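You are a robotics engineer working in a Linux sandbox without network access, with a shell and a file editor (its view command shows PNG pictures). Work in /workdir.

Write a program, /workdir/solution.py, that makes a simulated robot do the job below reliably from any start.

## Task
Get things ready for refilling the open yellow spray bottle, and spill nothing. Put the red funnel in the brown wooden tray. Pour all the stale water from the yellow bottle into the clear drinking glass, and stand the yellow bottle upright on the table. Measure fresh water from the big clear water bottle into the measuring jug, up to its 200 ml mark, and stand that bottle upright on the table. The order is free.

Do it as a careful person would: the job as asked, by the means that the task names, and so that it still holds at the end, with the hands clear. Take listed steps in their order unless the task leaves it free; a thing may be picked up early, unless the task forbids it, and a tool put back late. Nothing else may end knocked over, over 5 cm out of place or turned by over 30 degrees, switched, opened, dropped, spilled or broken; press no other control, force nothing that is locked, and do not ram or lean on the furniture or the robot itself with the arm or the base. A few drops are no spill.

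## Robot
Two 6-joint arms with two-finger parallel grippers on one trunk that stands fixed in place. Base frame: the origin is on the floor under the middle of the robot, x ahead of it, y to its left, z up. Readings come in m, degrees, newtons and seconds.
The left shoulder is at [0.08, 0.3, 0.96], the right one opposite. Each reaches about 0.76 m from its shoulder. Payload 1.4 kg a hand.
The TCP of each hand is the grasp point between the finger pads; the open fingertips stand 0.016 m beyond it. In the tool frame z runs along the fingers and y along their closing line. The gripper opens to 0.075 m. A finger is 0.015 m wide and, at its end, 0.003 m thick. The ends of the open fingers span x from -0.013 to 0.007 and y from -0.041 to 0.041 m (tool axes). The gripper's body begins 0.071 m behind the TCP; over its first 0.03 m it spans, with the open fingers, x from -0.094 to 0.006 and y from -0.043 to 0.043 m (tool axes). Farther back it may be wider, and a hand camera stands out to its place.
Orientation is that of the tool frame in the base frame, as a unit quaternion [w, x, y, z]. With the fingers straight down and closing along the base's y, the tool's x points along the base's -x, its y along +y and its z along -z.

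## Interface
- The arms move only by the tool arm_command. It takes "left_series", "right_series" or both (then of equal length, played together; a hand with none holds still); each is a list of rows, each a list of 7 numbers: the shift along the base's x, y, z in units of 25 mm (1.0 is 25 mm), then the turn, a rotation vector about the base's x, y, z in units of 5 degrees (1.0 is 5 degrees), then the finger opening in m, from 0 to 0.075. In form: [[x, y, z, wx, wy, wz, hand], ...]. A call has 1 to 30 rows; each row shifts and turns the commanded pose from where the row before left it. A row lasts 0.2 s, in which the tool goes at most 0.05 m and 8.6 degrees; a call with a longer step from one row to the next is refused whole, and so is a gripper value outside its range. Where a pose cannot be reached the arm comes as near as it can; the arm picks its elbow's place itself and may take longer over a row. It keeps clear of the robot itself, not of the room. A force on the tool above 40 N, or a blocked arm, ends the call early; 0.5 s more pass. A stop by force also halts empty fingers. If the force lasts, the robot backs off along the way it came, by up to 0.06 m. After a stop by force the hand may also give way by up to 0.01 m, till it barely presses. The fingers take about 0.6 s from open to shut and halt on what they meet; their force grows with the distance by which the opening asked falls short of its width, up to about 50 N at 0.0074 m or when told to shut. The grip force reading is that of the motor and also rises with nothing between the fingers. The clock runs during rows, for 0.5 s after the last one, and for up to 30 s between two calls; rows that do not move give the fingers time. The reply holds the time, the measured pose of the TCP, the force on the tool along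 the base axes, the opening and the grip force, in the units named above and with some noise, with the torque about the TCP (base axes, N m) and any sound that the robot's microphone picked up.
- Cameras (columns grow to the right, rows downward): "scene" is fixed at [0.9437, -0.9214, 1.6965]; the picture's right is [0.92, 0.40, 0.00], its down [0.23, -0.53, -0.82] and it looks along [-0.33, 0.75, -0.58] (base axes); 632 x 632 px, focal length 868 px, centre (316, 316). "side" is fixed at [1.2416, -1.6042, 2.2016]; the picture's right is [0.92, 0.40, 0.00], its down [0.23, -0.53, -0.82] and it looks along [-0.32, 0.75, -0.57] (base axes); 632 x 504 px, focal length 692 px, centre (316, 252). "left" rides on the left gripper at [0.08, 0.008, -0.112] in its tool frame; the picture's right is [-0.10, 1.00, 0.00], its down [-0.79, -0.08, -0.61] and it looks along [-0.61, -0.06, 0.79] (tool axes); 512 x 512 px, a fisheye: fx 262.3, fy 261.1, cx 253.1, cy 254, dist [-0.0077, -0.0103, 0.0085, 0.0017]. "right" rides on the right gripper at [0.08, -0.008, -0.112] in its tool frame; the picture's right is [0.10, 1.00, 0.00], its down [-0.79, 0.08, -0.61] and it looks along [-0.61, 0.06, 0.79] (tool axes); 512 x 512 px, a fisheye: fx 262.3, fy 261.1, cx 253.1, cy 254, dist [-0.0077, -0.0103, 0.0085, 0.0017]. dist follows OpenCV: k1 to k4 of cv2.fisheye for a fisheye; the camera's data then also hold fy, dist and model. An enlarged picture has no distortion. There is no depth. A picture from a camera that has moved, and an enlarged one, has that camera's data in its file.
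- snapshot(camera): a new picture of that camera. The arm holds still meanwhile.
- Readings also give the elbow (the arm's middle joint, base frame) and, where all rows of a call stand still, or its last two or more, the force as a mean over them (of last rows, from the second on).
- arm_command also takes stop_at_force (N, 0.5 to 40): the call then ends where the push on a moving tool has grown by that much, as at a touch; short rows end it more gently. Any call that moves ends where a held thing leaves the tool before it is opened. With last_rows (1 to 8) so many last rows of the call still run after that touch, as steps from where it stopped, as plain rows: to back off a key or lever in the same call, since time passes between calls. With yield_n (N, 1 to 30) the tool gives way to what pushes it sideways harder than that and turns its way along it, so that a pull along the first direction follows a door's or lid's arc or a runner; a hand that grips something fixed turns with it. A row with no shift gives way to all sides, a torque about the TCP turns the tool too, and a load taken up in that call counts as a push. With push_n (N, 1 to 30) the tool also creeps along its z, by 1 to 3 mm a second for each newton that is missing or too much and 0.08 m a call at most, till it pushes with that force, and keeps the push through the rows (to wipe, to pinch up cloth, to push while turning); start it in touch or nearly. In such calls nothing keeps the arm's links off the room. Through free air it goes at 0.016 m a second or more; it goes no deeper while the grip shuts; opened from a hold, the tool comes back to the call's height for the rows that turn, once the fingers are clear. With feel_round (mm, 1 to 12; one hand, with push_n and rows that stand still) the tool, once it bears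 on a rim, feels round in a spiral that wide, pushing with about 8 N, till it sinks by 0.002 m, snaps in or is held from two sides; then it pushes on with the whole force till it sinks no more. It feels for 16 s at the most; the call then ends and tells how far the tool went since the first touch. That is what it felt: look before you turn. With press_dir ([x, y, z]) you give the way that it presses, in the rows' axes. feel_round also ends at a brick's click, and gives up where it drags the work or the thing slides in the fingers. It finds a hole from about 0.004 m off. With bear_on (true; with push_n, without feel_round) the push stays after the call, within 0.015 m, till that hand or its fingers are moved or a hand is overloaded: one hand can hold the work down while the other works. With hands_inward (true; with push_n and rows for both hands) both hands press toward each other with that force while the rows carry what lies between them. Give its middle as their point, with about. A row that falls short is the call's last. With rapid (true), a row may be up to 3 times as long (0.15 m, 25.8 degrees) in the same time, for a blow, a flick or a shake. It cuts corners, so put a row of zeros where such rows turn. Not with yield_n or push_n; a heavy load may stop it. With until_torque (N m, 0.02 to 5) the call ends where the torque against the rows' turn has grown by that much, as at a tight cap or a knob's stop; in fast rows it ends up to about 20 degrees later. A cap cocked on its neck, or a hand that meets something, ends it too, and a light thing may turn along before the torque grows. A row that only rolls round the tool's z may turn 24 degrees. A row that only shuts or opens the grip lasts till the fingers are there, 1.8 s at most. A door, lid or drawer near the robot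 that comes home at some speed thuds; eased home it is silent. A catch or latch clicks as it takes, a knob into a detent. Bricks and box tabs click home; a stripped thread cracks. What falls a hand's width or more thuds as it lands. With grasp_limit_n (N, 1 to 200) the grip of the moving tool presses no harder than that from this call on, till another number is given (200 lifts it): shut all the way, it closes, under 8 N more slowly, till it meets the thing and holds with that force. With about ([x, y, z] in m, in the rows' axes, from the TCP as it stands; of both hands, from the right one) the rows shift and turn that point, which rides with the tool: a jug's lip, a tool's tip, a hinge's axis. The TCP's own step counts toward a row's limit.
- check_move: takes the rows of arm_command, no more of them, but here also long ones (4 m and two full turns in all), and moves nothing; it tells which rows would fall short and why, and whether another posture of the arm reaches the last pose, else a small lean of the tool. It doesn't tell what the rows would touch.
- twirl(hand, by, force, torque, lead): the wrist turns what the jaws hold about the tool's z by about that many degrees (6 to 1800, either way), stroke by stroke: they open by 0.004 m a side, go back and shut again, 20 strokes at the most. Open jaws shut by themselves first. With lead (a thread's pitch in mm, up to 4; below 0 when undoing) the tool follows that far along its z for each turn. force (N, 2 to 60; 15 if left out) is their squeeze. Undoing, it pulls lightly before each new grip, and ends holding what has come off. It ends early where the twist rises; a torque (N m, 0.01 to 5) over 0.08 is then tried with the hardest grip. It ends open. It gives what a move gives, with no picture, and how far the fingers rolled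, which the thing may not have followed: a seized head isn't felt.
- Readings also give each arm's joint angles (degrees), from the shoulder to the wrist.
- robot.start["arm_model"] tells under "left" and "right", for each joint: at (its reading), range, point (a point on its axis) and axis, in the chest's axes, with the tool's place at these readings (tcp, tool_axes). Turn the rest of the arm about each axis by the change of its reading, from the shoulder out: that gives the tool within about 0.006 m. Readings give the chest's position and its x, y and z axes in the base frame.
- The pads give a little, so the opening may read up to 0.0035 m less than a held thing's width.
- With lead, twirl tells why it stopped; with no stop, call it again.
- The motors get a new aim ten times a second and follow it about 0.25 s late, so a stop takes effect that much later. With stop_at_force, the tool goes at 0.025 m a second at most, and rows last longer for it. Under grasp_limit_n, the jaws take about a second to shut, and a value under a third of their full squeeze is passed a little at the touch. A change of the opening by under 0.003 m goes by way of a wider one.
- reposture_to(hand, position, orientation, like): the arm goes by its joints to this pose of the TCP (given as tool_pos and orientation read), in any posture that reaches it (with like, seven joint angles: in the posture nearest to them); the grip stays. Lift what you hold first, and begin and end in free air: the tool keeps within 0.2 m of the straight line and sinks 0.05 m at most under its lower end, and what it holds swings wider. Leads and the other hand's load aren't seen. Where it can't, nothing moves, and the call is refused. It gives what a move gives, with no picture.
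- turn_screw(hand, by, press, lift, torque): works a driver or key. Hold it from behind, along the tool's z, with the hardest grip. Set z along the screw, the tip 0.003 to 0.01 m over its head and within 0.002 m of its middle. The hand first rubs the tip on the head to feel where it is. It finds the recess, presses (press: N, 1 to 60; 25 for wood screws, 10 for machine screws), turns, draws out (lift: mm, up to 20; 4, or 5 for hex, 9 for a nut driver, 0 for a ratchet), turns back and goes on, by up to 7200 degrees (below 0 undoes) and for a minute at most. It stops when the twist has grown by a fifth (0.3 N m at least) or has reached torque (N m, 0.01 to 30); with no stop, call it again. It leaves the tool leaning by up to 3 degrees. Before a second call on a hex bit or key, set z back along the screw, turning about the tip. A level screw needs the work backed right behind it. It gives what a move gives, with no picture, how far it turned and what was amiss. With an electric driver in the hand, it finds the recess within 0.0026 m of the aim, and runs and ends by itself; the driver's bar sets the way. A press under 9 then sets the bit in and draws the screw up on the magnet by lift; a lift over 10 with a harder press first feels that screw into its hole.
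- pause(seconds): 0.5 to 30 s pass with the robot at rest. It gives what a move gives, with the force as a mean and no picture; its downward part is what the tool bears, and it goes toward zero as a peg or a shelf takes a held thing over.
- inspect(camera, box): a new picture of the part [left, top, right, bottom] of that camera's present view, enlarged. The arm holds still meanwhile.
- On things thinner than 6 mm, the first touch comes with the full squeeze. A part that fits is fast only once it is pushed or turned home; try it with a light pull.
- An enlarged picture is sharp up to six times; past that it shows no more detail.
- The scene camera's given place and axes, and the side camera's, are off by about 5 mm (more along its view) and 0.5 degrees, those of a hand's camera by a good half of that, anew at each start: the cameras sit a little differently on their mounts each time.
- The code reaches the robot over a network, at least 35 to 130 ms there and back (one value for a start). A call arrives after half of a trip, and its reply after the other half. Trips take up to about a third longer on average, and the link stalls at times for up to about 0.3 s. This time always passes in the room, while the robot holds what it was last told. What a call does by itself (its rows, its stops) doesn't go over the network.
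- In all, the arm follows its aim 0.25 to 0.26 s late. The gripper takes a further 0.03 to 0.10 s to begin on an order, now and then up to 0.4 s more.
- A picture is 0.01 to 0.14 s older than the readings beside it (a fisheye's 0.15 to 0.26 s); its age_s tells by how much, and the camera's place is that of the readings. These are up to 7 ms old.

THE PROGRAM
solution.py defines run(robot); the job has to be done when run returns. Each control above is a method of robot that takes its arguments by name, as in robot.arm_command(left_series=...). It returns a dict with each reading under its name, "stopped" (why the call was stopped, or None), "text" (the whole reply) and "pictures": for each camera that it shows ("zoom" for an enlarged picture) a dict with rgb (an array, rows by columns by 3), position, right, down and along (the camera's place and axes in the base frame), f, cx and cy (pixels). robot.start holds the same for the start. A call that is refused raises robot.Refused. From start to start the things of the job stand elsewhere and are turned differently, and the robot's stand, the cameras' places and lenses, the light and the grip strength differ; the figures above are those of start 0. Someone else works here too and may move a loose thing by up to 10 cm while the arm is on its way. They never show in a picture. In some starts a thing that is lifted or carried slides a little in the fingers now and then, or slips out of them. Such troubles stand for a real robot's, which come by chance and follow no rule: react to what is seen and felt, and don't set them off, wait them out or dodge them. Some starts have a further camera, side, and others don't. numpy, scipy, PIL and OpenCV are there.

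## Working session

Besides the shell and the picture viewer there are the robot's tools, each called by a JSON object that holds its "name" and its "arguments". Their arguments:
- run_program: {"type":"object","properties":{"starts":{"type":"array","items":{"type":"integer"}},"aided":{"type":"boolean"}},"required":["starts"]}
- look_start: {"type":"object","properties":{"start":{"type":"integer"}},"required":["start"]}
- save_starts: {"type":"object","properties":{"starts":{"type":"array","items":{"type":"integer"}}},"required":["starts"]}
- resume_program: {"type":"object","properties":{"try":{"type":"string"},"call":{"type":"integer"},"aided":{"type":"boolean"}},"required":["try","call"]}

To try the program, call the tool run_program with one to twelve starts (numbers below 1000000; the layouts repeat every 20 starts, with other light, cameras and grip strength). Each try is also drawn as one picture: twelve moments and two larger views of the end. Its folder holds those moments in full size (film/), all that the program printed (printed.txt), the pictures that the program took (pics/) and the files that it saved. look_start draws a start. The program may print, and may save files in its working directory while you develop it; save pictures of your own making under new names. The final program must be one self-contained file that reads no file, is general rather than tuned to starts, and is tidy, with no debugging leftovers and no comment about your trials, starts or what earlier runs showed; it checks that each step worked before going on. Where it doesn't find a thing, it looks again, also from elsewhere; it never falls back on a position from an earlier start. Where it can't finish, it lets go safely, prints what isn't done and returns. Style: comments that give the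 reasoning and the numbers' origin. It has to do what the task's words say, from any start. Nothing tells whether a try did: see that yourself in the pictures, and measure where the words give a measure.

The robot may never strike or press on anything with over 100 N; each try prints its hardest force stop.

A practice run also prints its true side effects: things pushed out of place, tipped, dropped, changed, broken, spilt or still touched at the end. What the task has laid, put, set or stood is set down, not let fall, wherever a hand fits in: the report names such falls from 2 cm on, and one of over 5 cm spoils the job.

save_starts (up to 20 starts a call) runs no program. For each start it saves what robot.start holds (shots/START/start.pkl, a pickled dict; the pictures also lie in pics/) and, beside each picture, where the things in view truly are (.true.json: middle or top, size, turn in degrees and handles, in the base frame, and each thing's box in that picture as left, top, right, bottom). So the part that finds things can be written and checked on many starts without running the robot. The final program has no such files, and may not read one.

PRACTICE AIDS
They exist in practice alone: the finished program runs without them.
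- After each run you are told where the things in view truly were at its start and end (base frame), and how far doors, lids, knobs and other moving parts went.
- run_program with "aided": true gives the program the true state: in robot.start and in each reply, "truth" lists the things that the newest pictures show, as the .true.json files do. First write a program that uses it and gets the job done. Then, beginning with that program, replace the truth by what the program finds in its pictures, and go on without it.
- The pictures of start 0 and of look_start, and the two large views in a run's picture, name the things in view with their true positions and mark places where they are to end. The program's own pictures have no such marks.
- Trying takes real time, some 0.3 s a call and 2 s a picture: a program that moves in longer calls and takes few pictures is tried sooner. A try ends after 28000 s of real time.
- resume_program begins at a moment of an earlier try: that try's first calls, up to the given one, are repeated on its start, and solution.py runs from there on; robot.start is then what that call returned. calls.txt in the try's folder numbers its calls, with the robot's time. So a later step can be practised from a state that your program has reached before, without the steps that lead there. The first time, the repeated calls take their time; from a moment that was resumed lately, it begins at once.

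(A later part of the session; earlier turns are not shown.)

```bash
cd /workdir; cat src/p4_vision.py; cat src/p5_arm.py
```

```text
# ---------------------------------------------------------------------------
# Seeing: the known outlines are laid over the pictures and drawn onto their edges.
# ---------------------------------------------------------------------------

# Pictures are used as log brightness, yellowness and redness. The last two ignore shadows,
# and on the pine table a clear thing shows as a patch of little yellowness.
CHANNEL_WEIGHT = np.float32([1, 2, 1.5])
TINTS = {"funnel": (0, 0, 2.5), "yellow bottle": (0, 2.5, -2.5), "glass": (0, -5, 0), "jug": (0, -5, 0),
         "big bottle": (0, -5, 0), "tray": (0, 0, 5), "beam": (-2, 0, 0), "fingers": (-2, 0, 0)}


def camera_pose(picture):
    u, _, vt = np.linalg.svd(np.array([picture["right"], picture["down"], picture["along"]]).T)
    return Pose(picture["position"], u @ vt)


class View:
    """A picture, the pose of its camera, and by name the spheres of what may hide things in it."""

    def __init__(self, name, picture, camera, screens):
        self.name, self.lens, self.camera, self.screens = name, picture, camera, screens
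        self.fisheye = picture.get("model") == "fisheye"
        log = np.log(cv2.GaussianBlur(picture["rgb"].astype(np.float32), (0, 0), 0.8) + 12)
        red, green, blue = log[..., 0], log[..., 1], log[..., 2]
        self.channels = np.dstack([log.mean(2), (red + green) / 2 - blue, red - green])
        self.maps = {}

    def project(self, points):
        d, lens = (points - self.camera.p) @ self.camera.R, self.lens
        if self.fisheye:
            r = np.hypot(d[..., :1], d[..., 1:2]) + 1e-12
            angle = np.arctan2(r, d[..., 2:])
            scale = angle * np.polyval([*lens["dist"][::-1], 1], angle**2) / r
        else:
            scale = 1 / np.maximum(d[..., 2:], 1e-3)
        return d[..., :2] * scale * (lens["f"], lens.get("fy", lens["f"])) + (lens["cx"], lens["cy"])

    def sample(self, points):
        u = self.project(points).astype(np.float32)
        return cv2.remap(self.channels, u[..., 0], u[..., 1], cv2.INTER_LINEAR, borderMode=cv2.BORDER_REPLICATE)

    def frames(self, points):
        """Which points lie in the picture (a fisheye's round picture ends 62 degrees off its axis)."""
        u, size = self.project(points), self.channels.shape[1::-1]
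        return ((u > 3) & (u < np.subtract(size, 4))).all(-1) & (unit(points - self.camera.p) @ self.camera.R[:, 2] > 0.47)

    def sees(self, points, thing=None):
        """Which points, of this thing if any, are in the picture and not hidden."""
        screens = [spheres for name, spheres in self.screens.items() if thing is None or name != thing.name]
        return self.frames(points) & in_sight(self.camera.p, points, *joined(screens))

    def pixel(self, points):
        """The size of a pixel at these points."""
        sight = points - self.camera.p
        slant = 1 if self.fisheye else np.abs(unit(sight) @ self.camera.R[:, 2]) ** 1.5
        return norm(sight, axis=-1) / self.lens["f"] * slant

    def edges(self, thing, reach):
        """For each visible point of the outline, the offsets and strengths of the edges near it."""
        points, normals, kinds = thing.contour(self.camera.p)
        seen = self.sees(points, thing)
        if seen.sum() < 6:
            return None
        points, normals, kinds = points[seen], normals[seen], kinds[seen]
        pixel = np.maximum(self.pixel(points), 0.0004)
        n = int(min(reach / np.median(pixel), 40)) + 4
        offsets = np.arange(-n, n + 1) * pixel[:, None]
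        strip = self.sample(points[:, None] + offsets[..., None] * normals[:, None])
        step, ridge = np.zeros_like(strip), np.zeros(strip.shape[:2])
        step[:, 1:-1] = strip[:, :-2] - strip[:, 2:]
        edge = norm(step * CHANNEL_WEIGHT, axis=-1) + 0.4 * np.clip(step @ TINTS[thing.name], -0.3, 0.6)
        w, white = int(np.clip(round(0.002 / np.median(pixel)), 2, 4)), strip @ (1, -0.7, 0)
        before, after = white[:, :-2 * w], white[:, 2 * w:]
        ridge[:, w:-w] = 2 * white[:, w:-w] - np.maximum(before, after) - (before + after) / 2
        answer = np.maximum(np.where(kinds[:, None] == RIDGE, ridge, edge), 0)
        peak = np.zeros(answer.shape, bool)
        peak[:, 1:-1] = (answer[:, 1:-1] > answer[:, :-2]) & (answer[:, 1:-1] >= answer[:, 2:])
        rows, best = np.arange(len(points))[:, None], np.clip(np.argsort(-answer * peak, 1)[:, :6], 1, 2 * n - 1)
        a, b, c = (answer[rows, best + k] for k in (-1, 0, 1))
        offset = (best - n + np.clip((a - c) / (2 * (a - 2 * b + c) - 1e-9), -0.5, 0.5)) * pixel[:, None]
        strength = peak[rows, best] * b**2 / (b**2 + 0.12**2)
        return SimpleNamespace(points=points, normals=normals, pixel=pixel, offset=offset, strength=strength,
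                               share=seen.mean())

    def agreement(self, thing, tolerance=0.001):
        """The share of the visible outline that lies on edges, and the share that is visible."""
        e = self.edges(thing, 3 * tolerance)
        if e is None:
            return 0.0, 0.0
        near = np.exp(-0.5 * (e.offset / np.hypot(e.pixel, tolerance)[:, None]) ** 2)
        return (e.strength * near).max(1).mean(), e.share

    def blurred(self, blur):
        """Maps of the edges in eight directions, and the channels, spread by so many pixels."""
        if blur not in self.maps:
            smooth = cv2.GaussianBlur(self.channels, (0, 0), blur * 0.3) * CHANNEL_WEIGHT * max(1, blur / 2) / 4
            gx, gy = cv2.Sobel(smooth, -1, 1, 0), cv2.Sobel(smooth, -1, 0, 1)
            xx, yy, xy = (gx * gx).sum(2), (gy * gy).sum(2), (gx * gy).sum(2)
            disc = cv2.getStructuringElement(cv2.MORPH_ELLIPSE, (2 * round(blur * 0.7) + 1,) * 2)
            maps = []
            for a in np.arange(8) * np.pi / 4:
                e = np.maximum((xx - yy) * float(np.cos(a)) + 2 * xy * float(np.sin(a)) - 0.3 * (xx + yy), 0)
                maps.append(cv2.GaussianBlur(cv2.dilate(e / (e + 0.1**2), disc), (0, 0), blur / 2))
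            self.maps[blur] = np.array(maps), cv2.GaussianBlur(self.channels, (0, 0), blur / 2)
        return self.maps[blur]

    def evidence(self, name, points, normals, kinds, tolerance):
        """A coarse rating of many outlines at once (first axis), point by point."""
        pixel = np.median(self.pixel(points[len(points) // 2]))
        edges, channels = self.blurred(int(np.clip(round(tolerance / pixel), 1, 12)))
        u = self.project(points)
        out = self.project(points + normals * (0.003 + tolerance)) - u
        along = self.project(points + np.cross(normals, points - self.camera.p) * 0.001) - u
        direction = np.round(np.arctan2(along[..., 1], along[..., 0]) * 8 / np.pi + 4).astype(int) % 8

        def cell(v):
            v = np.clip(v + 0.5, 0, np.subtract(channels.shape[1::-1], 1)).astype(int)
            return v[..., 1], v[..., 0]

        tint, edge = channels @ np.float32(TINTS[name]), edges[(direction, *cell(u))]
        contrast = np.clip(tint[cell(u - out)] - tint[cell(u + out)], -0.5, 1)
        return np.where(kinds == RIDGE, edge, (edge + contrast) / 2)


def fit(pairs, slack, reach, guess=0.0):
    """Move the poses in slack so that the outlines of (view, thing) pairs come onto edges.

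    slack gives each pose's six uncertainties (0 holds it fast), or their covariance; guess is a first step,
    and reach how far off the outlines may be after it. Every point is drawn to all edges near it,
    ever more choosily. Returns the information matrix: how firmly the edges hold the poses.
    """
    poses = list(slack)
    prior = block_diag(*(np.diag(np.square(s)) if np.ndim(s) == 1 else s for s in slack.values()))
    moved, firmness = np.zeros(len(prior)), np.zeros_like(prior)

    def move(step):
        moved[:] += step
        for pose, part in zip(poses, step.reshape(-1, 6)):
            pose.nudge(part)

    move(moved + guess)
    for reach in np.maximum(reach / np.array([1, 2, 4]), 0.002):
        rows, found = [], []
        for view, thing in pairs:
            e = view.edges(thing, 1.5 * reach)
            if e is not None:
                signs = [(pose is thing) - (pose is view.camera) for pose in poses]
                rows.append(np.hstack([sign * np.c_[e.normals, np.cross(e.points - pose.p, e.normals)]
                                       for sign, pose in zip(signs, poses)]))
                found.append(e)
        if not rows:
            break
        J, step = np.vstack(rows), np.zeros(len(prior))
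        pixel, offset, strength = (np.concatenate([getattr(e, k) for e in found]) for k in ("pixel", "offset", "strength"))
        for spread in np.geomspace(0.6 * reach, max(0.12 * reach, 0.0004), 7):
            tolerance = np.hypot(spread, 0.8 * pixel)
            pull = strength * np.exp(-0.5 * ((offset - (J @ step)[:, None]) / tolerance[:, None]) ** 2)
            total = pull.sum(1) + 1e-9
            weight = total / (total + 0.2) / (2 * tolerance) ** 2
            firmness = J.T @ (J * weight[:, None])
            step = np.linalg.solve(prior @ firmness + np.eye(len(prior)),
                                   prior @ J.T @ (weight * (pull * offset).sum(1) / total) - moved)
        move(step)
    return firmness


def aims(view, things, slack):
    """The likeliest errors of the camera's pose, out of many that are drawn from the covariance slack."""
    eye, spread = view.camera.p, np.sqrt(np.trace(slack[3:, 3:]) / 3)
    draws = np.random.default_rng(0).normal(size=(int(np.clip(80000 * spread, 300, 4000)), 6)) * 1.4
    errors = draws @ np.linalg.cholesky(slack + 1e-12 * np.eye(6)).T
    turns, score, weight = turn(errors[:, 3:]), np.zeros(len(errors)), 1e-9
    for thing in things:
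        points, normals, kinds = thing.contour(eye, 0.012)
        k = view.sees(points, thing)
        if k.sum() > 5:
            shifted = eye + (points[k] - eye - errors[:, None, :3]) @ turns
            tolerance = 0.25 * spread * norm(points[k].mean(0) - eye)
            evidence = view.evidence(thing.name, shifted, normals[k] @ turns, kinds[k], tolerance)
            score += np.where(view.frames(shifted), evidence, 0.15).sum(1) / k.sum() ** 0.5
            weight += k.sum() ** 0.5
    score, found = score / weight - 0.001 * (draws**2).sum(1), []
    for _ in range(3):
        found.append(errors[score.argmax()])
        score[norm(errors[:, 3:] - found[-1][3:], axis=1) < 0.7 * spread] = -1
    return found


def agreement(views, thing, tolerance=0.001):
    """The views' agreement with a pose, weighed by how much each sees; and the most that one sees."""
    rating, share = np.array([view.agreement(thing, tolerance) for view in views]).T
    return (rating @ share + 0.03) / (share.sum() + 0.1), share.max()


def candidates(views, name, centre, half, stances, count):
    """The likeliest poses of a thing within a level rectangle; stances are the poses that it can have on a spot."""
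    step = 0.016 if name == "tray" else 0.008
    axes = [np.arange(c - h, c + h, step) for c, h in zip(centre, half)]
    places = np.dstack([*np.meshgrid(*axes, indexing="ij"), np.full([len(a) for a in axes], centre[2])])
    score = np.zeros((len(stances),) + places.shape[:2], np.float32)
    tiles = itertools.product(*(np.array_split(np.arange(len(a)), int(len(a) / 16) + 1) for a in axes))
    for (i, j), view in itertools.product(list(tiles), views):  # within a tile the outline hardly changes
        tile = places[np.ix_(i, j)].reshape(-1, 1, 3)
        middle = tile.mean((0, 1))
        for k, stance in enumerate(stances):
            points, normals, kinds = Thing(name, middle + stance.p, stance.R).contour(view.camera.p, max(step, 0.01))
            points = points + tile - middle
            seen = view.frames(points)
            if seen.any():
                e = view.evidence(name, points, normals, kinds, 0.6 * step)
                score[k][np.ix_(i, j)] += np.where(seen, e, 0.12).mean(1).reshape(len(i), len(j))
    best, found = score.max(0), []
    for _ in range(count):
        i, j = np.unravel_index(best.argmax(), best.shape)
        stance = stances[score[:, i, j].argmax()]
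        found.append(Thing(name, places[i, j] + stance.p, stance.R))
        best[norm(places - places[i, j], axis=-1) < 3 * step] = -1
    return found


# ---------------------------------------------------------------------------
# Moving an arm, and learning from its camera where it truly is.
# ---------------------------------------------------------------------------

TIPS = Pose((0, 0, 0))
# The sizes of a chain's errors. The hand is said to be 2 to 6 degrees off, and most of that lies in the wrist.
ERRORS = np.r_[rad([0.3, 0.7, 0.3, 3, 3, 3]), 0.03, 0.03, 0.03, rad([0.8, 1.3, 0.8])]
SQUEEZE = 40  # N; from about 55 N on the thin wall of the big bottle cracks
# Under more than this (N) the soft wrist hangs so far behind its command that rows end as "blocked".
# Moves by the joints don't, so the big bottle is carried by those, in short steps.
HEAVY = 1.5
DRIFT = np.r_[rad([0.4, 0.3, 0.3, 0.25, 0.25, 0.25]), np.zeros(6)]  # of the errors, by play and sag over a metre's way


class Trouble(Exception):
    """A step did not work out; the job may be tried again from where things stand."""


class Moved(Trouble):
    """A thing is no longer where the plan had it."""


class Slid(Trouble):
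    """The held thing has slid so far that it should be set down and taken anew."""


class Dropped(Trouble):
    """The held thing has left the fingers."""

    def __init__(self, arm):
        super().__init__(f"the {arm.load.name} has slipped out of the fingers")
        self.arm, self.thing = arm, arm.held


class Arm(Chain):
    def __init__(self, robot, side):
        super().__init__(side)
        self.robot, self.opening, self.load = robot, OPEN, None
        self.weight = 0  # as much of the load as the arm bears
        self.firm = None  # the least width of the jaws at which their hold is firm; None once it is not
        self.trim = np.zeros(6)  # what the soft joints must be told beyond where they are to go
        self.read(robot.start)
        self.told = self.posture  # the posture last commanded
        seen = self.tool.inv() @ camera_pose(robot.start["pictures"][side])
        self.mount = Pose((0.08, 0.008 * SIGN[side], -0.112), seen.R)
        # The covariance of the errors; however the hand is turned, its tips start within millimetres of the reading.
        self.doubt = np.diag(ERRORS**2)
        self.narrow(self.slopes(self.posture, TIPS), np.diag([1, 1, 1, 0, 0, 0]) / 0.003**2)
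        self.first_doubt = self.doubt

    def read(self, reply):
        """The seven angles of a reply hold one idle joint, and are mirrored on the left."""
        self.angles, self.width, self.time = reply[self.side + "_joint angles"], reply[self.side + "_gripper_width"], reply["time"]
        a, mirror = rad(self.angles), -SIGN[self.side]
        self.posture = np.array([mirror * a[0], a[1], a[3], a[4], mirror * (a[5] - np.pi / 2), mirror * a[6]])

    def note(self, reply):
        before = self.posture
        self.read(reply)
        self.doubt = self.doubt + np.diag(DRIFT**2) * (travel(before, self.posture) + 0.02)

    def slack(self, part, posture, doubt):
        """The covariance of the pose of a part that rides on the tool."""
        slopes = self.slopes(posture, part)
        return slopes @ doubt @ slopes.T

    def blur(self, posture):
        """How far off the fingertips may be in a posture."""
        return np.sqrt(np.trace(self.slack(TIPS, posture, self.doubt)[:3, :3]))

    def narrow(self, slopes, firmness):
        """The Kalman filter's update of the doubt."""
        doubt = np.linalg.inv(np.linalg.inv(self.doubt) + slopes.T @ firmness @ slopes)
        self.doubt = (doubt + doubt.T) / 2

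    def learn(self, camera, firmness):
        """Take on the likeliest errors that put the hand's camera where it was found to be."""
        before = self.errors
        for _ in range(3):
            slopes = self.slopes(self.posture, self.mount)
            miss = (self.tool @ self.mount).step_to(camera) + slopes @ (self.errors - before)
            slack = slopes @ self.doubt @ slopes.T + 1e-9 * np.eye(6)
            self.errors = before + self.doubt @ slopes.T @ np.linalg.solve(slack, miss)
        self.narrow(slopes, firmness / 3)  # neighbouring points of an outline err alike

    @property
    def tool(self):
        return self.forward(self.posture)

    @property
    def held(self):
        return self.load.at(self.tool @ self.load)

    def balls(self):
        return body(self, self.posture, self.width, self.load)

    def give(self, posture):
        """How far the joints give under what the arm bears."""
        return self.weight * self.sag(posture, self.load) if self.weight else 0

    def play(self, postures):
        """Command these postures, one for each row."""
        poses = Chain(self.side).forward(np.vstack([self.told, postures]))
        turns = deg(rotvec(poses.R[1:] @ inverse(poses.R[:-1])))
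        rows = np.c_[np.diff(poses.p, axis=0) / 0.025, turns / 5, np.full(len(turns), self.opening)]
        self.arrive(self.robot.arm_command(**{self.side + "_series": rows.tolist()}, grasp_limit_n=SQUEEZE), postures[-1])

    def by_joints(self, posture):
        """Command a posture outright; returns the reply, or None if it is refused."""
        tool = Chain(self.side).forward(posture)
        quaternion = np.roll(Rotation.from_matrix(tool.R).as_quat(), 1).tolist()
        try:
            return self.robot.reposture_to(hand=self.side, position=tool.p.tolist(), orientation=quaternion, like=self.angles)
        except self.robot.Refused:
            return None

    def arrive(self, reply, told):
        """Take in the reply to a move, and check that the load is still there and that nothing was met."""
        width = self.width
        self.note(reply)
        if self.load is not None and self.width < width - 0.005:
            self.note(self.robot.pause(seconds=1))  # the jaws may be on their way to shut
        if self.load is not None and self.width < GRIPS[self.load.name].width / 3:
            dropped, self.load, self.weight, self.firm = Dropped(self), None, 0, None
            self.regain(self.posture)
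            raise dropped
        if reply["stopped"]:
            self.regain(self.told)
            raise Trouble(f"the {self.side} arm was stopped: {reply['stopped']}")
        self.told = told
        if self.firm and self.width < self.firm:
            self.firm = None
            raise Slid(f"the {self.load.name} slides in the fingers")

    def regain(self, told):
        """A stop leaves the command wherever the tool then was; a move by the joints makes it known again."""
        reply = self.by_joints(told)
        if reply:
            self.note(reply)
        self.told = told if reply and not reply["stopped"] else self.posture - self.give(self.posture)

    def glide(self, goal, pace=1.0, rest=0):
        """Go to a posture in a straight line of the joints, easing in and out so that water stays calm."""
        start = self.told
        end = np.clip(goal + self.trim - self.give(goal), LOW + 0.005, HIGH - 0.005)
        poses = self.forward(np.linspace(start, end, 21))
        shift = norm(np.diff(poses.p, axis=0), axis=1).max() * 20
        swing = max(norm(rotvec(poses.R[1:] @ inverse(poses.R[:-1])), axis=1).max() * 20, np.abs(end - start).max())
        steps = max(shift / 0.045, swing / rad(8)) / pace  # a row may go 0.05 m and 8.6 degrees
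        if self.weight > HEAVY:
            for told in np.linspace(start, end, int(steps) + 2)[1:]:
                reply = self.by_joints(told)
                if reply:
                    self.arrive(reply, told)
                else:
                    self.play(np.linspace(self.told, told, 4)[1:])
            return
        calls = int(steps / 16) + 1  # easing takes pi / 2 times the rows, and a call has 30 at most
        ease = (1 - np.cos(np.linspace(0, np.pi, int(np.pi / 2 * steps / calls) + 2)[1:])) / 2
        for k in range(calls):
            shares = (k + np.append(ease, np.ones(rest * (k == calls - 1)))) / calls
            self.play(start + (end - start) * shares[:, None])

    def step(self, goal, pace=0.5):
        """Go to a posture near by, and learn from what is left over for the next step."""
        self.glide(goal, pace, rest=1)
        self.trim = np.clip(self.trim + 0.7 * (goal - self.posture), -rad(4), rad(4))

    def settle(self, goal, within=0.0015):
        for _ in range(4):
            self.step(goal)
            left = self.forward(goal).inv() @ self.tool
            if norm(left.p) < within and norm(rotvec(left.R)) < within * 10:
                return

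    def reach(self, tool):
        """The posture for a tool pose."""
        q = self.solve(tool)
        if leeway(q).min() < -rad(1):
            raise Trouble(f"a pose is out of the {self.side} arm's reach")
        return q

    def slide(self, goal, stride=0.02):
        """Take the tool to a pose along a straight line, in strides that correct one another."""
        start = self.tool
        for share in np.linspace(0, 1, int(norm(goal.p - start.p) / stride) + 2)[1:]:
            R = turn(rotvec(goal.R @ start.R.T) * share) @ start.R
            self.step(self.reach(Pose(start.p + (goal.p - start.p) * share, R)))

    def lower(self, goal):
        """Go down toward a pose, and a little beyond it, till the load stands and the hand sinks no more."""
        lags = []
        for height in np.arange(self.tool.p[2] - goal.p[2] - 0.004, -0.024, -0.004):
            self.glide(self.reach(goal.shifted(UP * height)), rest=1)
            lags.append(self.tool.p[2] - goal.p[2] - height)
            if lags[-1] > lags[0] + 0.005 and lags[-1] > lags[-2] + 0.0025:
                return

    def grip(self, opening):
        self.opening = opening
        self.play(np.tile(self.told, (5, 1)))
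        self.doubt = self.doubt + np.diag(DRIFT**2) * 0.3  # a load that comes or goes bends the arm
```

```bash
cd /workdir; cat src/p6_eyes.py; cat src/p7_gauge.py
```

```text
# ---------------------------------------------------------------------------
# Finding the things, and keeping track of them and of the hands.
# ---------------------------------------------------------------------------

BEAM = Thing("beam", (0, 0, 0))
LOOSE = ("funnel", "yellow bottle", "big bottle", "jug", "glass", "tray")
WORKSPACE = (0.55, 0.03, TABLE), (0.37, 0.55)  # middle and half size of what the arms can reach
COLOURED = ("funnel", "yellow bottle")
CAMERA_SLACK = [0.004] * 3 + [0.005] * 3  # of the room's cameras, from the task's figures
# Beliefs: an outline laid at random meets edges along a fifth to two fifths of its length.
SURE, LIKELY, ABSENT = 0.6, 0.48, 0.36
# The stances that are searched. A fallen funnel rests on its rim and its spout, or leans on something.
UPRIGHT = [Pose((0, 0, 0))]
TURNED = [Pose((0, 0, 0), about(2, yaw)) for yaw in AZIMUTHS[:24]]
LYING = [Pose(UP * 0.04 * np.sin(tilt), about(2, yaw) @ about(1, tilt)) for yaw in AZIMUTHS[::2] for tilt in rad([90, 118])]


def standing_slack(thing, shift):
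    """A thing on the table may shift and, where that shows, turn."""
    if thing.fallen:
        return [shift] * 3 + [20 * shift] * 3
    return [shift, shift, 0, 0, 0, 10 * shift * (thing.name in ("tray", "jug"))]


def coloured(views, thing):
    """How much of the funnel's inside looks red, or of the yellow bottle's yellow; None for other things."""
    if thing.name not in COLOURED:
        return None
    heights = np.linspace(0.005, 0.03, 6) if thing.name == "funnel" else np.linspace(0.03, 0.12, 8)
    points = thing.carry((UP * heights[:, None] + heading(rad([0, 90, 180, 270]))[:, None] * 0.012).reshape(-1, 3))
    total = count = 0
    for view in views:
        _, yellowness, redness = view.sample(points[None])[0].T
        good = (redness - 0.4) / 0.3 if thing.name == "funnel" else (yellowness - 3 * redness - 0.3) / 0.35
        seen = view.sees(points, thing)
        total, count = total + np.clip(good, 0, 1) @ seen, count + seen.sum()
    return total / (count + 2)


def belief(views, thing):
    """How sure it is that the thing is in this pose (0 to 1), and how much of it the best view shows."""
    rating, share = agreement(views, thing)
    colour = coloured(views, thing)
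    return (rating if colour is None else min((rating + colour) / 2, rating + 0.2)), share


def confirmed(views, thing):
    """Whether any view shows the thing plainly in this pose."""
    return any(sure > SURE and share > 0.35 for sure, share in (belief([view], thing) for view in views))


def hindrances(room, thing, arms):
    """The spheres that may hide a thing: those of these arms and of the other things."""
    return joined([*arms, *(other.balls() for other in room.standing() if other.name not in (thing.name, "tray"))])


def turn_jug(views, jug):
    """Turn the jug to where its spout and handle fit best."""
    options = [Thing("jug", jug.p, about(2, yaw)) for yaw in rad(np.arange(0, 360, 10))]
    return max(options, key=lambda option: agreement(views, option, 0.0015)[0])


class Eyes:
    def __init__(self, robot, arms, room):
        self.robot, self.arms, self.room = robot, arms, room
        self.fixed = {name: camera_pose(picture) for name, picture in robot.start["pictures"].items() if name not in SIGN}

    def screens(self, camera):
        """What is opaque: the arms, but for the parts round a hand camera's own eye, and the coloured things."""
        screens = {}
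        for side, arm in self.arms.items():
            centres, radii = arm.balls()
            k = np.r_[0:CAMERA.start, FINGERS] if side == camera else np.r_[0:FINGERS.stop]
            screens[side] = centres[k], radii[k]
        for thing in [*self.room.standing(), *(arm.held for arm in self.arms.values() if arm.load is not None)]:
            if thing.name in COLOURED:
                screens[thing.name] = thing.balls()
        return screens

    def look(self, name):
        picture = self.robot.snapshot(camera=name)["pictures"][name]
        if name in self.fixed:
            return View(name, picture, self.fixed[name], self.screens(name))
        arm = self.arms[name]
        view = View(name, picture, arm.tool @ arm.mount, self.screens(name))
        self.locate_hand(arm, view)
        return view

    def enlarge(self, view, centre, half):
        """A new, enlarged picture of a place that the view shows, from the same camera."""
        square = np.array(list(itertools.product((-half, half), (-half, half), [0]))) @ view.camera.R.T
        corners, size = view.project(centre + square), view.channels.shape[1::-1]
        box = np.r_[np.maximum(corners.min(0), 0), np.minimum(corners.max(0), size)]
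        picture = self.robot.inspect(camera=view.name, box=box.round().astype(int).tolist())["pictures"]["zoom"]
        return View(view.name, picture, view.camera, self.screens(view.name))

    def close_ups(self, views, thing):
        """Enlarged pictures of a thing from those of the room's cameras that see it."""
        middle, half = thing.p + thing.R[:, 2] * thing.shape.height / 2, max(0.55 * thing.shape.height, 0.11)
        return [self.enlarge(view, middle, half) for view in views
                if view.name in self.fixed and thing.name != "tray" and view.sees(middle, thing)]

    def locate_hand(self, arm, view):
        """Correct the arm's model by its camera's picture of the known things.

        If these are not near where the model has them, all that was learnt is put in doubt. The wider
        the search, the more things have to bear out what it finds.
        """
        things, expected = [BEAM, *self.room.standing()], arm.tool @ arm.mount
        for doubt in (arm.doubt, arm.doubt + arm.first_doubt):
            slack, trials = arm.slack(arm.mount, arm.posture, doubt), []
            spread = deg(np.sqrt(np.trace(slack[3:, 3:]) / 3))
            for guess in [0.0, *(aims(view, things, slack) if spread > 0.3 else [])]:
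                firmness = fit([(view, thing) for thing in things], {view.camera: slack}, 0.008, guess)
                ratings, shares = np.transpose([view.agreement(thing) for thing in things])
                trials.append(((ratings - ABSENT) @ shares, shares @ (ratings > LIKELY), copy.copy(view.camera), firmness))
                view.camera.put(expected)
            _, borne_out, camera, firmness = max(trials, key=lambda trial: trial[0])
            if borne_out > np.interp(spread, (0.7, 2), (0.25, 1.3)):
                arm.doubt = doubt
                arm.learn(camera, firmness)
                view.camera.put(camera)
                view.screens = self.screens(view.name)
                return
            if shares.sum() < 1.5:
                return

    def locate_load(self, arm, views):
        """Find how the held thing lies in the fingers; it may have slid down in them."""
        expected, options = arm.load.at(arm.tool @ arm.load), []
        for slid in (0, 0.012, 0.025, 0.04, 0.055):
            held = expected.at(expected.shifted(-UP * slid))
            fit([(view, held) for view in views], {held: [0.005] * 3 + [0.05] * 3}, 0.01)
            options.append((belief(views, held)[0] - 0.05 * (slid > 0), held))
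        sure, held = max(options, key=lambda option: option[0])
        if sure > ABSENT:
            arm.load = held.at(arm.tool.inv() @ held)
        return sure

    def search(self, views, name, centre, half):
        """The best pose of a thing within a rectangle, with its belief."""
        best, best_belief = None, 0
        others = [thing for thing in self.room.things.values() if thing.name not in (name, "tray")]
        may_lie = name == "funnel" and name in self.room.dropped
        for stances in [TURNED if name == "tray" else UPRIGHT] + [LYING] * may_lie:
            for thing in candidates(views, name, centre, half, stances, 5):
                if name == "jug":
                    thing = turn_jug(views, thing)
                if name == "funnel":
                    thing.p[2] += self.room.under(thing.p)[2] - centre[2]
                fit([(view, thing) for view in views], {thing: standing_slack(thing, 0.01)}, 0.008)
                taken = name != "tray" and any(norm((other.p - thing.p)[:2]) < 0.06 for other in others)
                sure, share = belief(views, thing)
                if not taken and share > 0.25 and sure > best_belief + 0.05 * thing.fallen:
                    best, best_belief = thing, sure
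            if best_belief > SURE + 0.1:
                break
        return best, best_belief

    def enter(self, views, thing):
        """Take a thing that was just found into the room, as exactly as close-ups tell."""
        views = views + self.close_ups(views, thing)
        if thing.name == "jug":
            thing = turn_jug(views, thing)
        fit([(view, thing) for view in views], {thing: standing_slack(thing, 0.005)}, 0.004)
        self.room.things[thing.name] = thing

    def absent(self, views, thing):
        """Whether the views show a thing's place without it; the clear plastic things blur what is behind them."""
        veils = hindrances(self.room, thing, [arm.held.balls() for arm in self.arms.values() if arm.load is not None])
        views = [view for view in views if in_sight(view.camera.p, thing.contour(view.camera.p)[0], *veils).mean() > 0.7]
        sure, share = belief(views, thing) if views else (0, 0)
        return sure < ABSENT and share > 0.5

    def changes(self, views, things):
        """The new pose, by name, of each of these things that has moved; None for one that is gone."""
        changes = {}
        for thing in things:
            centre = self.room.under(thing.p) if thing.name == "funnel" else thing.p
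            found, sure = self.search(views, thing.name, centre, (0.13, 0.13))
            if sure > max(LIKELY, belief(views, thing)[0] + 0.1) and norm(found.p - thing.p) > 0.005:
                changes[thing.name] = found
            elif self.absent(views, thing):
                changes[thing.name] = None
        return changes

    def look_round(self):
        return [self.look(name) for name in [*self.fixed, *SIGN]]

    def review(self, *cameras):
        """Check that the things stand where they did, through these cameras and as many more as it takes."""
        views = [self.look(name) for name in cameras]
        spare = [name for name in [*self.fixed, *SIGN] if name not in cameras]
        doubtful = self.room.standing()
        while True:
            doubtful = [thing for thing in doubtful if not confirmed(views, thing)]
            if not doubtful or not spare:
                break
            views.append(self.look(spare.pop(0)))
        changes = self.changes(views, doubtful)
        if changes:  # a thing that was seen on the move has to be measured again at rest
            self.robot.pause(seconds=1.5)
            views = self.look_round()
            changes = self.changes(views, doubtful)
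        for name, found in changes.items():
            if found is None:
                self.room.missing.add(name)
            else:
                self.enter(views, found)
        if changes:
            raise Moved(f"the {' and the '.join(changes)} did not stay in place")
        return views

    def survey(self):
        """Calibrate the cameras and find the things; both arms are parked."""
        views = [self.look(name) for name in self.fixed]
        for view in views:
            guess = aims(view, [BEAM], np.diag(np.square(CAMERA_SLACK)))[0]
            fit([(view, BEAM)], {view.camera: CAMERA_SLACK}, 0.005, guess)
        for name in LOOSE:
            found, sure = self.search(views, name, *WORKSPACE)
            if sure > LIKELY:
                self.room.things[name] = found
        things = list(self.room.things.values())
        pairs = [(view, thing) for view in views for thing in [BEAM, *things]]
        pairs += [(closer, thing) for thing in things for closer in self.close_ups(views, thing)]
        if "jug" in self.room.things:
            jug = self.room.things["jug"]
            jug.put(turn_jug([view for view, thing in pairs if thing is jug], jug))
        fit(pairs, {**{view.camera: CAMERA_SLACK for view in views},
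                    **{thing: standing_slack(thing, 0.005) for thing in things}}, 0.004)
        for arm in self.arms.values():
            own = View(arm.side, self.robot.snapshot(camera=arm.side)["pictures"][arm.side], arm.mount, {})
            fit([(own, Thing("fingers", (0, 0, 0)))], {arm.mount: [0.003] * 6}, 0.005)
            views.append(View(arm.side, own.lens, arm.tool @ arm.mount, self.screens(arm.side)))
            self.locate_hand(arm, views[-1])
        for thing in things:  # what the other cameras don't bear out was a mistake
            if belief(views, thing)[0] < LIKELY:
                del self.room.things[thing.name]
        self.room.missing = set(LOOSE) - set(self.room.things)
        return views

    def seek(self, views):
        """Search the whole table for the things that are missing."""
        for name in sorted(self.room.missing, key=LOOSE.index):
            found, sure = self.search(views, name, *WORKSPACE)
            if sure > LIKELY:
                self.enter(views, found)
                self.room.missing.remove(name)

    def map_table(self, views):
        """Mark the wall, and as clutter the patches that differ in hue from the table in every view."""
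        tray = self.room.things["tray"]
        back = tray.R[:, 1] * np.sign(tray.R[0, 1])
        self.room.wall = back, back @ tray.p + 0.19
        cells = np.dstack([*(MAP_CORNER[:, None, None] + (np.indices(MAP_SIZE) + 0.5) * CELL), np.full(MAP_SIZE, TABLE + 0.01)])
        centres, radii = joined([thing.balls() for thing in self.room.things.values() if thing is not tray])
        bare = from_box((cells - tray.p) @ tray.R, (0, 0, 0), (0.16, 0.11, 1)) > 0.06
        odd, shown = bare.copy(), np.zeros(MAP_SIZE, int)
        for view in views:
            seen = bare & view.sees(cells) & in_sight(view.camera.p, cells, centres, radii + 0.02)
            near = seen & (norm(cells - tray.p + 0.25 * back, axis=-1) < 0.3)
            if near.any():
                hue = view.sample(cells)[..., 1:]
                odd &= ~seen | (norm(hue - np.median(hue[near], 0), axis=-1) > 0.22)
                shown += seen
        odd = cv2.morphologyEx(np.uint8(odd & (shown > 0)), cv2.MORPH_OPEN, np.ones((3, 3)))
        _, patches, stats, _ = cv2.connectedComponentsWithStats(odd)
        clutter = (patches > 0) & (stats[patches, cv2.CC_STAT_AREA] < 400)  # a larger patch is the floor
        self.room.open_table = np.minimum(cv2.distanceTransform(np.uint8(~clutter), cv2.DIST_L2, 5) * CELL, 1)


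# ---------------------------------------------------------------------------
# Reading a level: the waterline is a circle on the inner wall, at the same height all round.
# ---------------------------------------------------------------------------

WALL = 0.0024  # thickness of the jug's and the glass's walls, and of the jug's floor
MARK = 0.0294  # height of the jug's 200 ml mark
# The levels that are tried; lower down, the ring of the foot gets in the way.
LEVELS = {"jug": np.arange(0.012, 0.055, 0.0002), "glass": np.arange(0.016, 0.07, 0.0002)}


def millilitres(level):
    return 1e6 * np.pi * (SHAPES["jug"].radius((level + WALL) / 2) - WALL) ** 2 * (level - WALL)


def waterline(vessel, eye, levels):
    """Points on the inner wall at each level: the side nearer the eye, then the far side."""
    toward = np.arctan2(*(eye - vessel.p)[1::-1])
    spokes, levels = heading(toward + rad(np.r_[-64:65:2, 116:245:2])), np.reshape(levels, (-1, 1, 1))
    return vessel.p + spokes * (vessel.shape.radius(levels) - WALL) + UP * levels, spokes


def outlook(eye, vessel, screens):
    """How well a level can be read from there: the share in sight, less from steep above."""
    dip = np.arcsin(unit(eye - vessel.p)[2])
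    return in_sight(eye, waterline(vessel, eye, MARK)[0][0], *screens).mean() * np.interp(dip, rad([45, 72]), (1, 0))


def watch_posts(room, watcher, vessel, pouring):
    """Postures from which the idle hand sees the vessel while the other pours, best first."""
    azimuth, dip, away, roll = combinations(AZIMUTHS[::2], rad([28, 36, 44]), (0.3, 0.38, 0.46), rad([-50, 0, 50]))
    R = pointing(azimuth, dip + rad(6)) @ about(2, roll)
    eyes = vessel.p + UP * MARK - pointing(azimuth, dip)[..., 2] * away[:, None]
    q = np.vstack([watcher.posture, watcher.solve(Pose(eyes - R @ watcher.mount.p, R))])
    room = room.copy()
    room.arms = {OTHER[watcher.side]: joined(pouring)}
    q = q[(room.gap(watcher, q) > 0.045) & (leeway(q) > rad(6)) | (np.arange(len(q)) == 0)]
    screens, value = hindrances(room, vessel, pouring[-2:]), []
    for posture in q:
        camera = watcher.forward(posture) @ watcher.mount
        centres, radii = body(watcher, posture)
        own = centres[np.r_[0:CAMERA.start, FINGERS]], radii[np.r_[0:CAMERA.start, FINGERS]]
        framed = unit(vessel.p - camera.p) @ camera.R[:, 2] > 0.6
        value.append(framed * outlook(camera.p, vessel, joined([screens, own])) - 0.5 * travel(posture, watcher.posture))
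    return q[np.argsort(value)[::-1]]


class Gauge:
    """Reads the level in a vessel through the cameras that see it best; none of them may move."""

    def __init__(self, eyes, views, vessel, pouring, empty):
        self.eyes, self.vessel, self.levels = eyes, vessel, LEVELS[vessel.name]
        self.screens = hindrances(eyes.room, vessel, [pouring])
        rated = [(outlook(view.camera.p, vessel, joined([*view.screens.values(), self.screens])), view)
                 for view in views if view.frames(vessel.p)]
        rated.sort(key=lambda pair: -pair[0])
        self.views = [view for rating, view in rated if rating > 0.2]
        if not self.views:
            raise Trouble(f"no camera sees into the {vessel.name}")
        # Whatever looks like a waterline in the empty vessel is none.
        self.blanks = [np.maximum(self.evidence(view), 0) if empty else 0 for view in self.views]

    def evidence(self, view):
        """For each level, how clearly a new picture shows a waterline there; chance gives about 1.

        Above the line the picture is yellower; it is darker on the near wall and brighter on the far one.
        """
        vessel = self.vessel
        closer = self.eyes.enlarge(view, vessel.p + UP * 0.45 * vessel.shape.height, 0.7 * vessel.shape.height)
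        closer.camera = Pose(view.camera.p, view.camera.R)
        fit([(closer, vessel)], {closer.camera: [0.003] * 3 + [0.01] * 3}, 0.004)
        if closer.agreement(vessel)[0] < ABSENT / 2:
            raise Moved(f"the {vessel.name} is gone from under the bottle")
        points, spokes = waterline(vessel, closer.camera.p, self.levels)
        across = facing(points, np.cross(UP, spokes), closer.camera.p, UP) * max(0.0007, 1.5 * closer.pixel(vessel.p))
        brighter, yellower, redder = np.moveaxis(closer.sample(points + across) - closer.sample(points - across), -1, 0)
        votes = np.tanh((np.repeat([-1, 1], len(spokes) // 2) * brighter + yellower) / 0.05)
        seen = closer.sees(points[len(points) // 2]) & in_sight(closer.camera.p, points[len(points) // 2], *self.screens)
        return (votes * seen * (np.abs(redder) < 0.1)).sum(1) / np.sqrt(seen.sum() + 1)  # the scale is printed in red

    def read(self, cameras=4):
        """The level, or None if no waterline shows."""
        used = [self.evidence(view) - blank for view, blank in zip(self.views[:cameras], self.blanks)]
        total = np.sum(used, 0) / np.sqrt(len(used))
        best = total.argmax()
        weight = np.maximum(total - 0.6 * total[best], 0) * (np.abs(self.levels - self.levels[best]) < 0.003)
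        return weight @ self.levels / weight.sum() if total[best] > 2.3 else None
```

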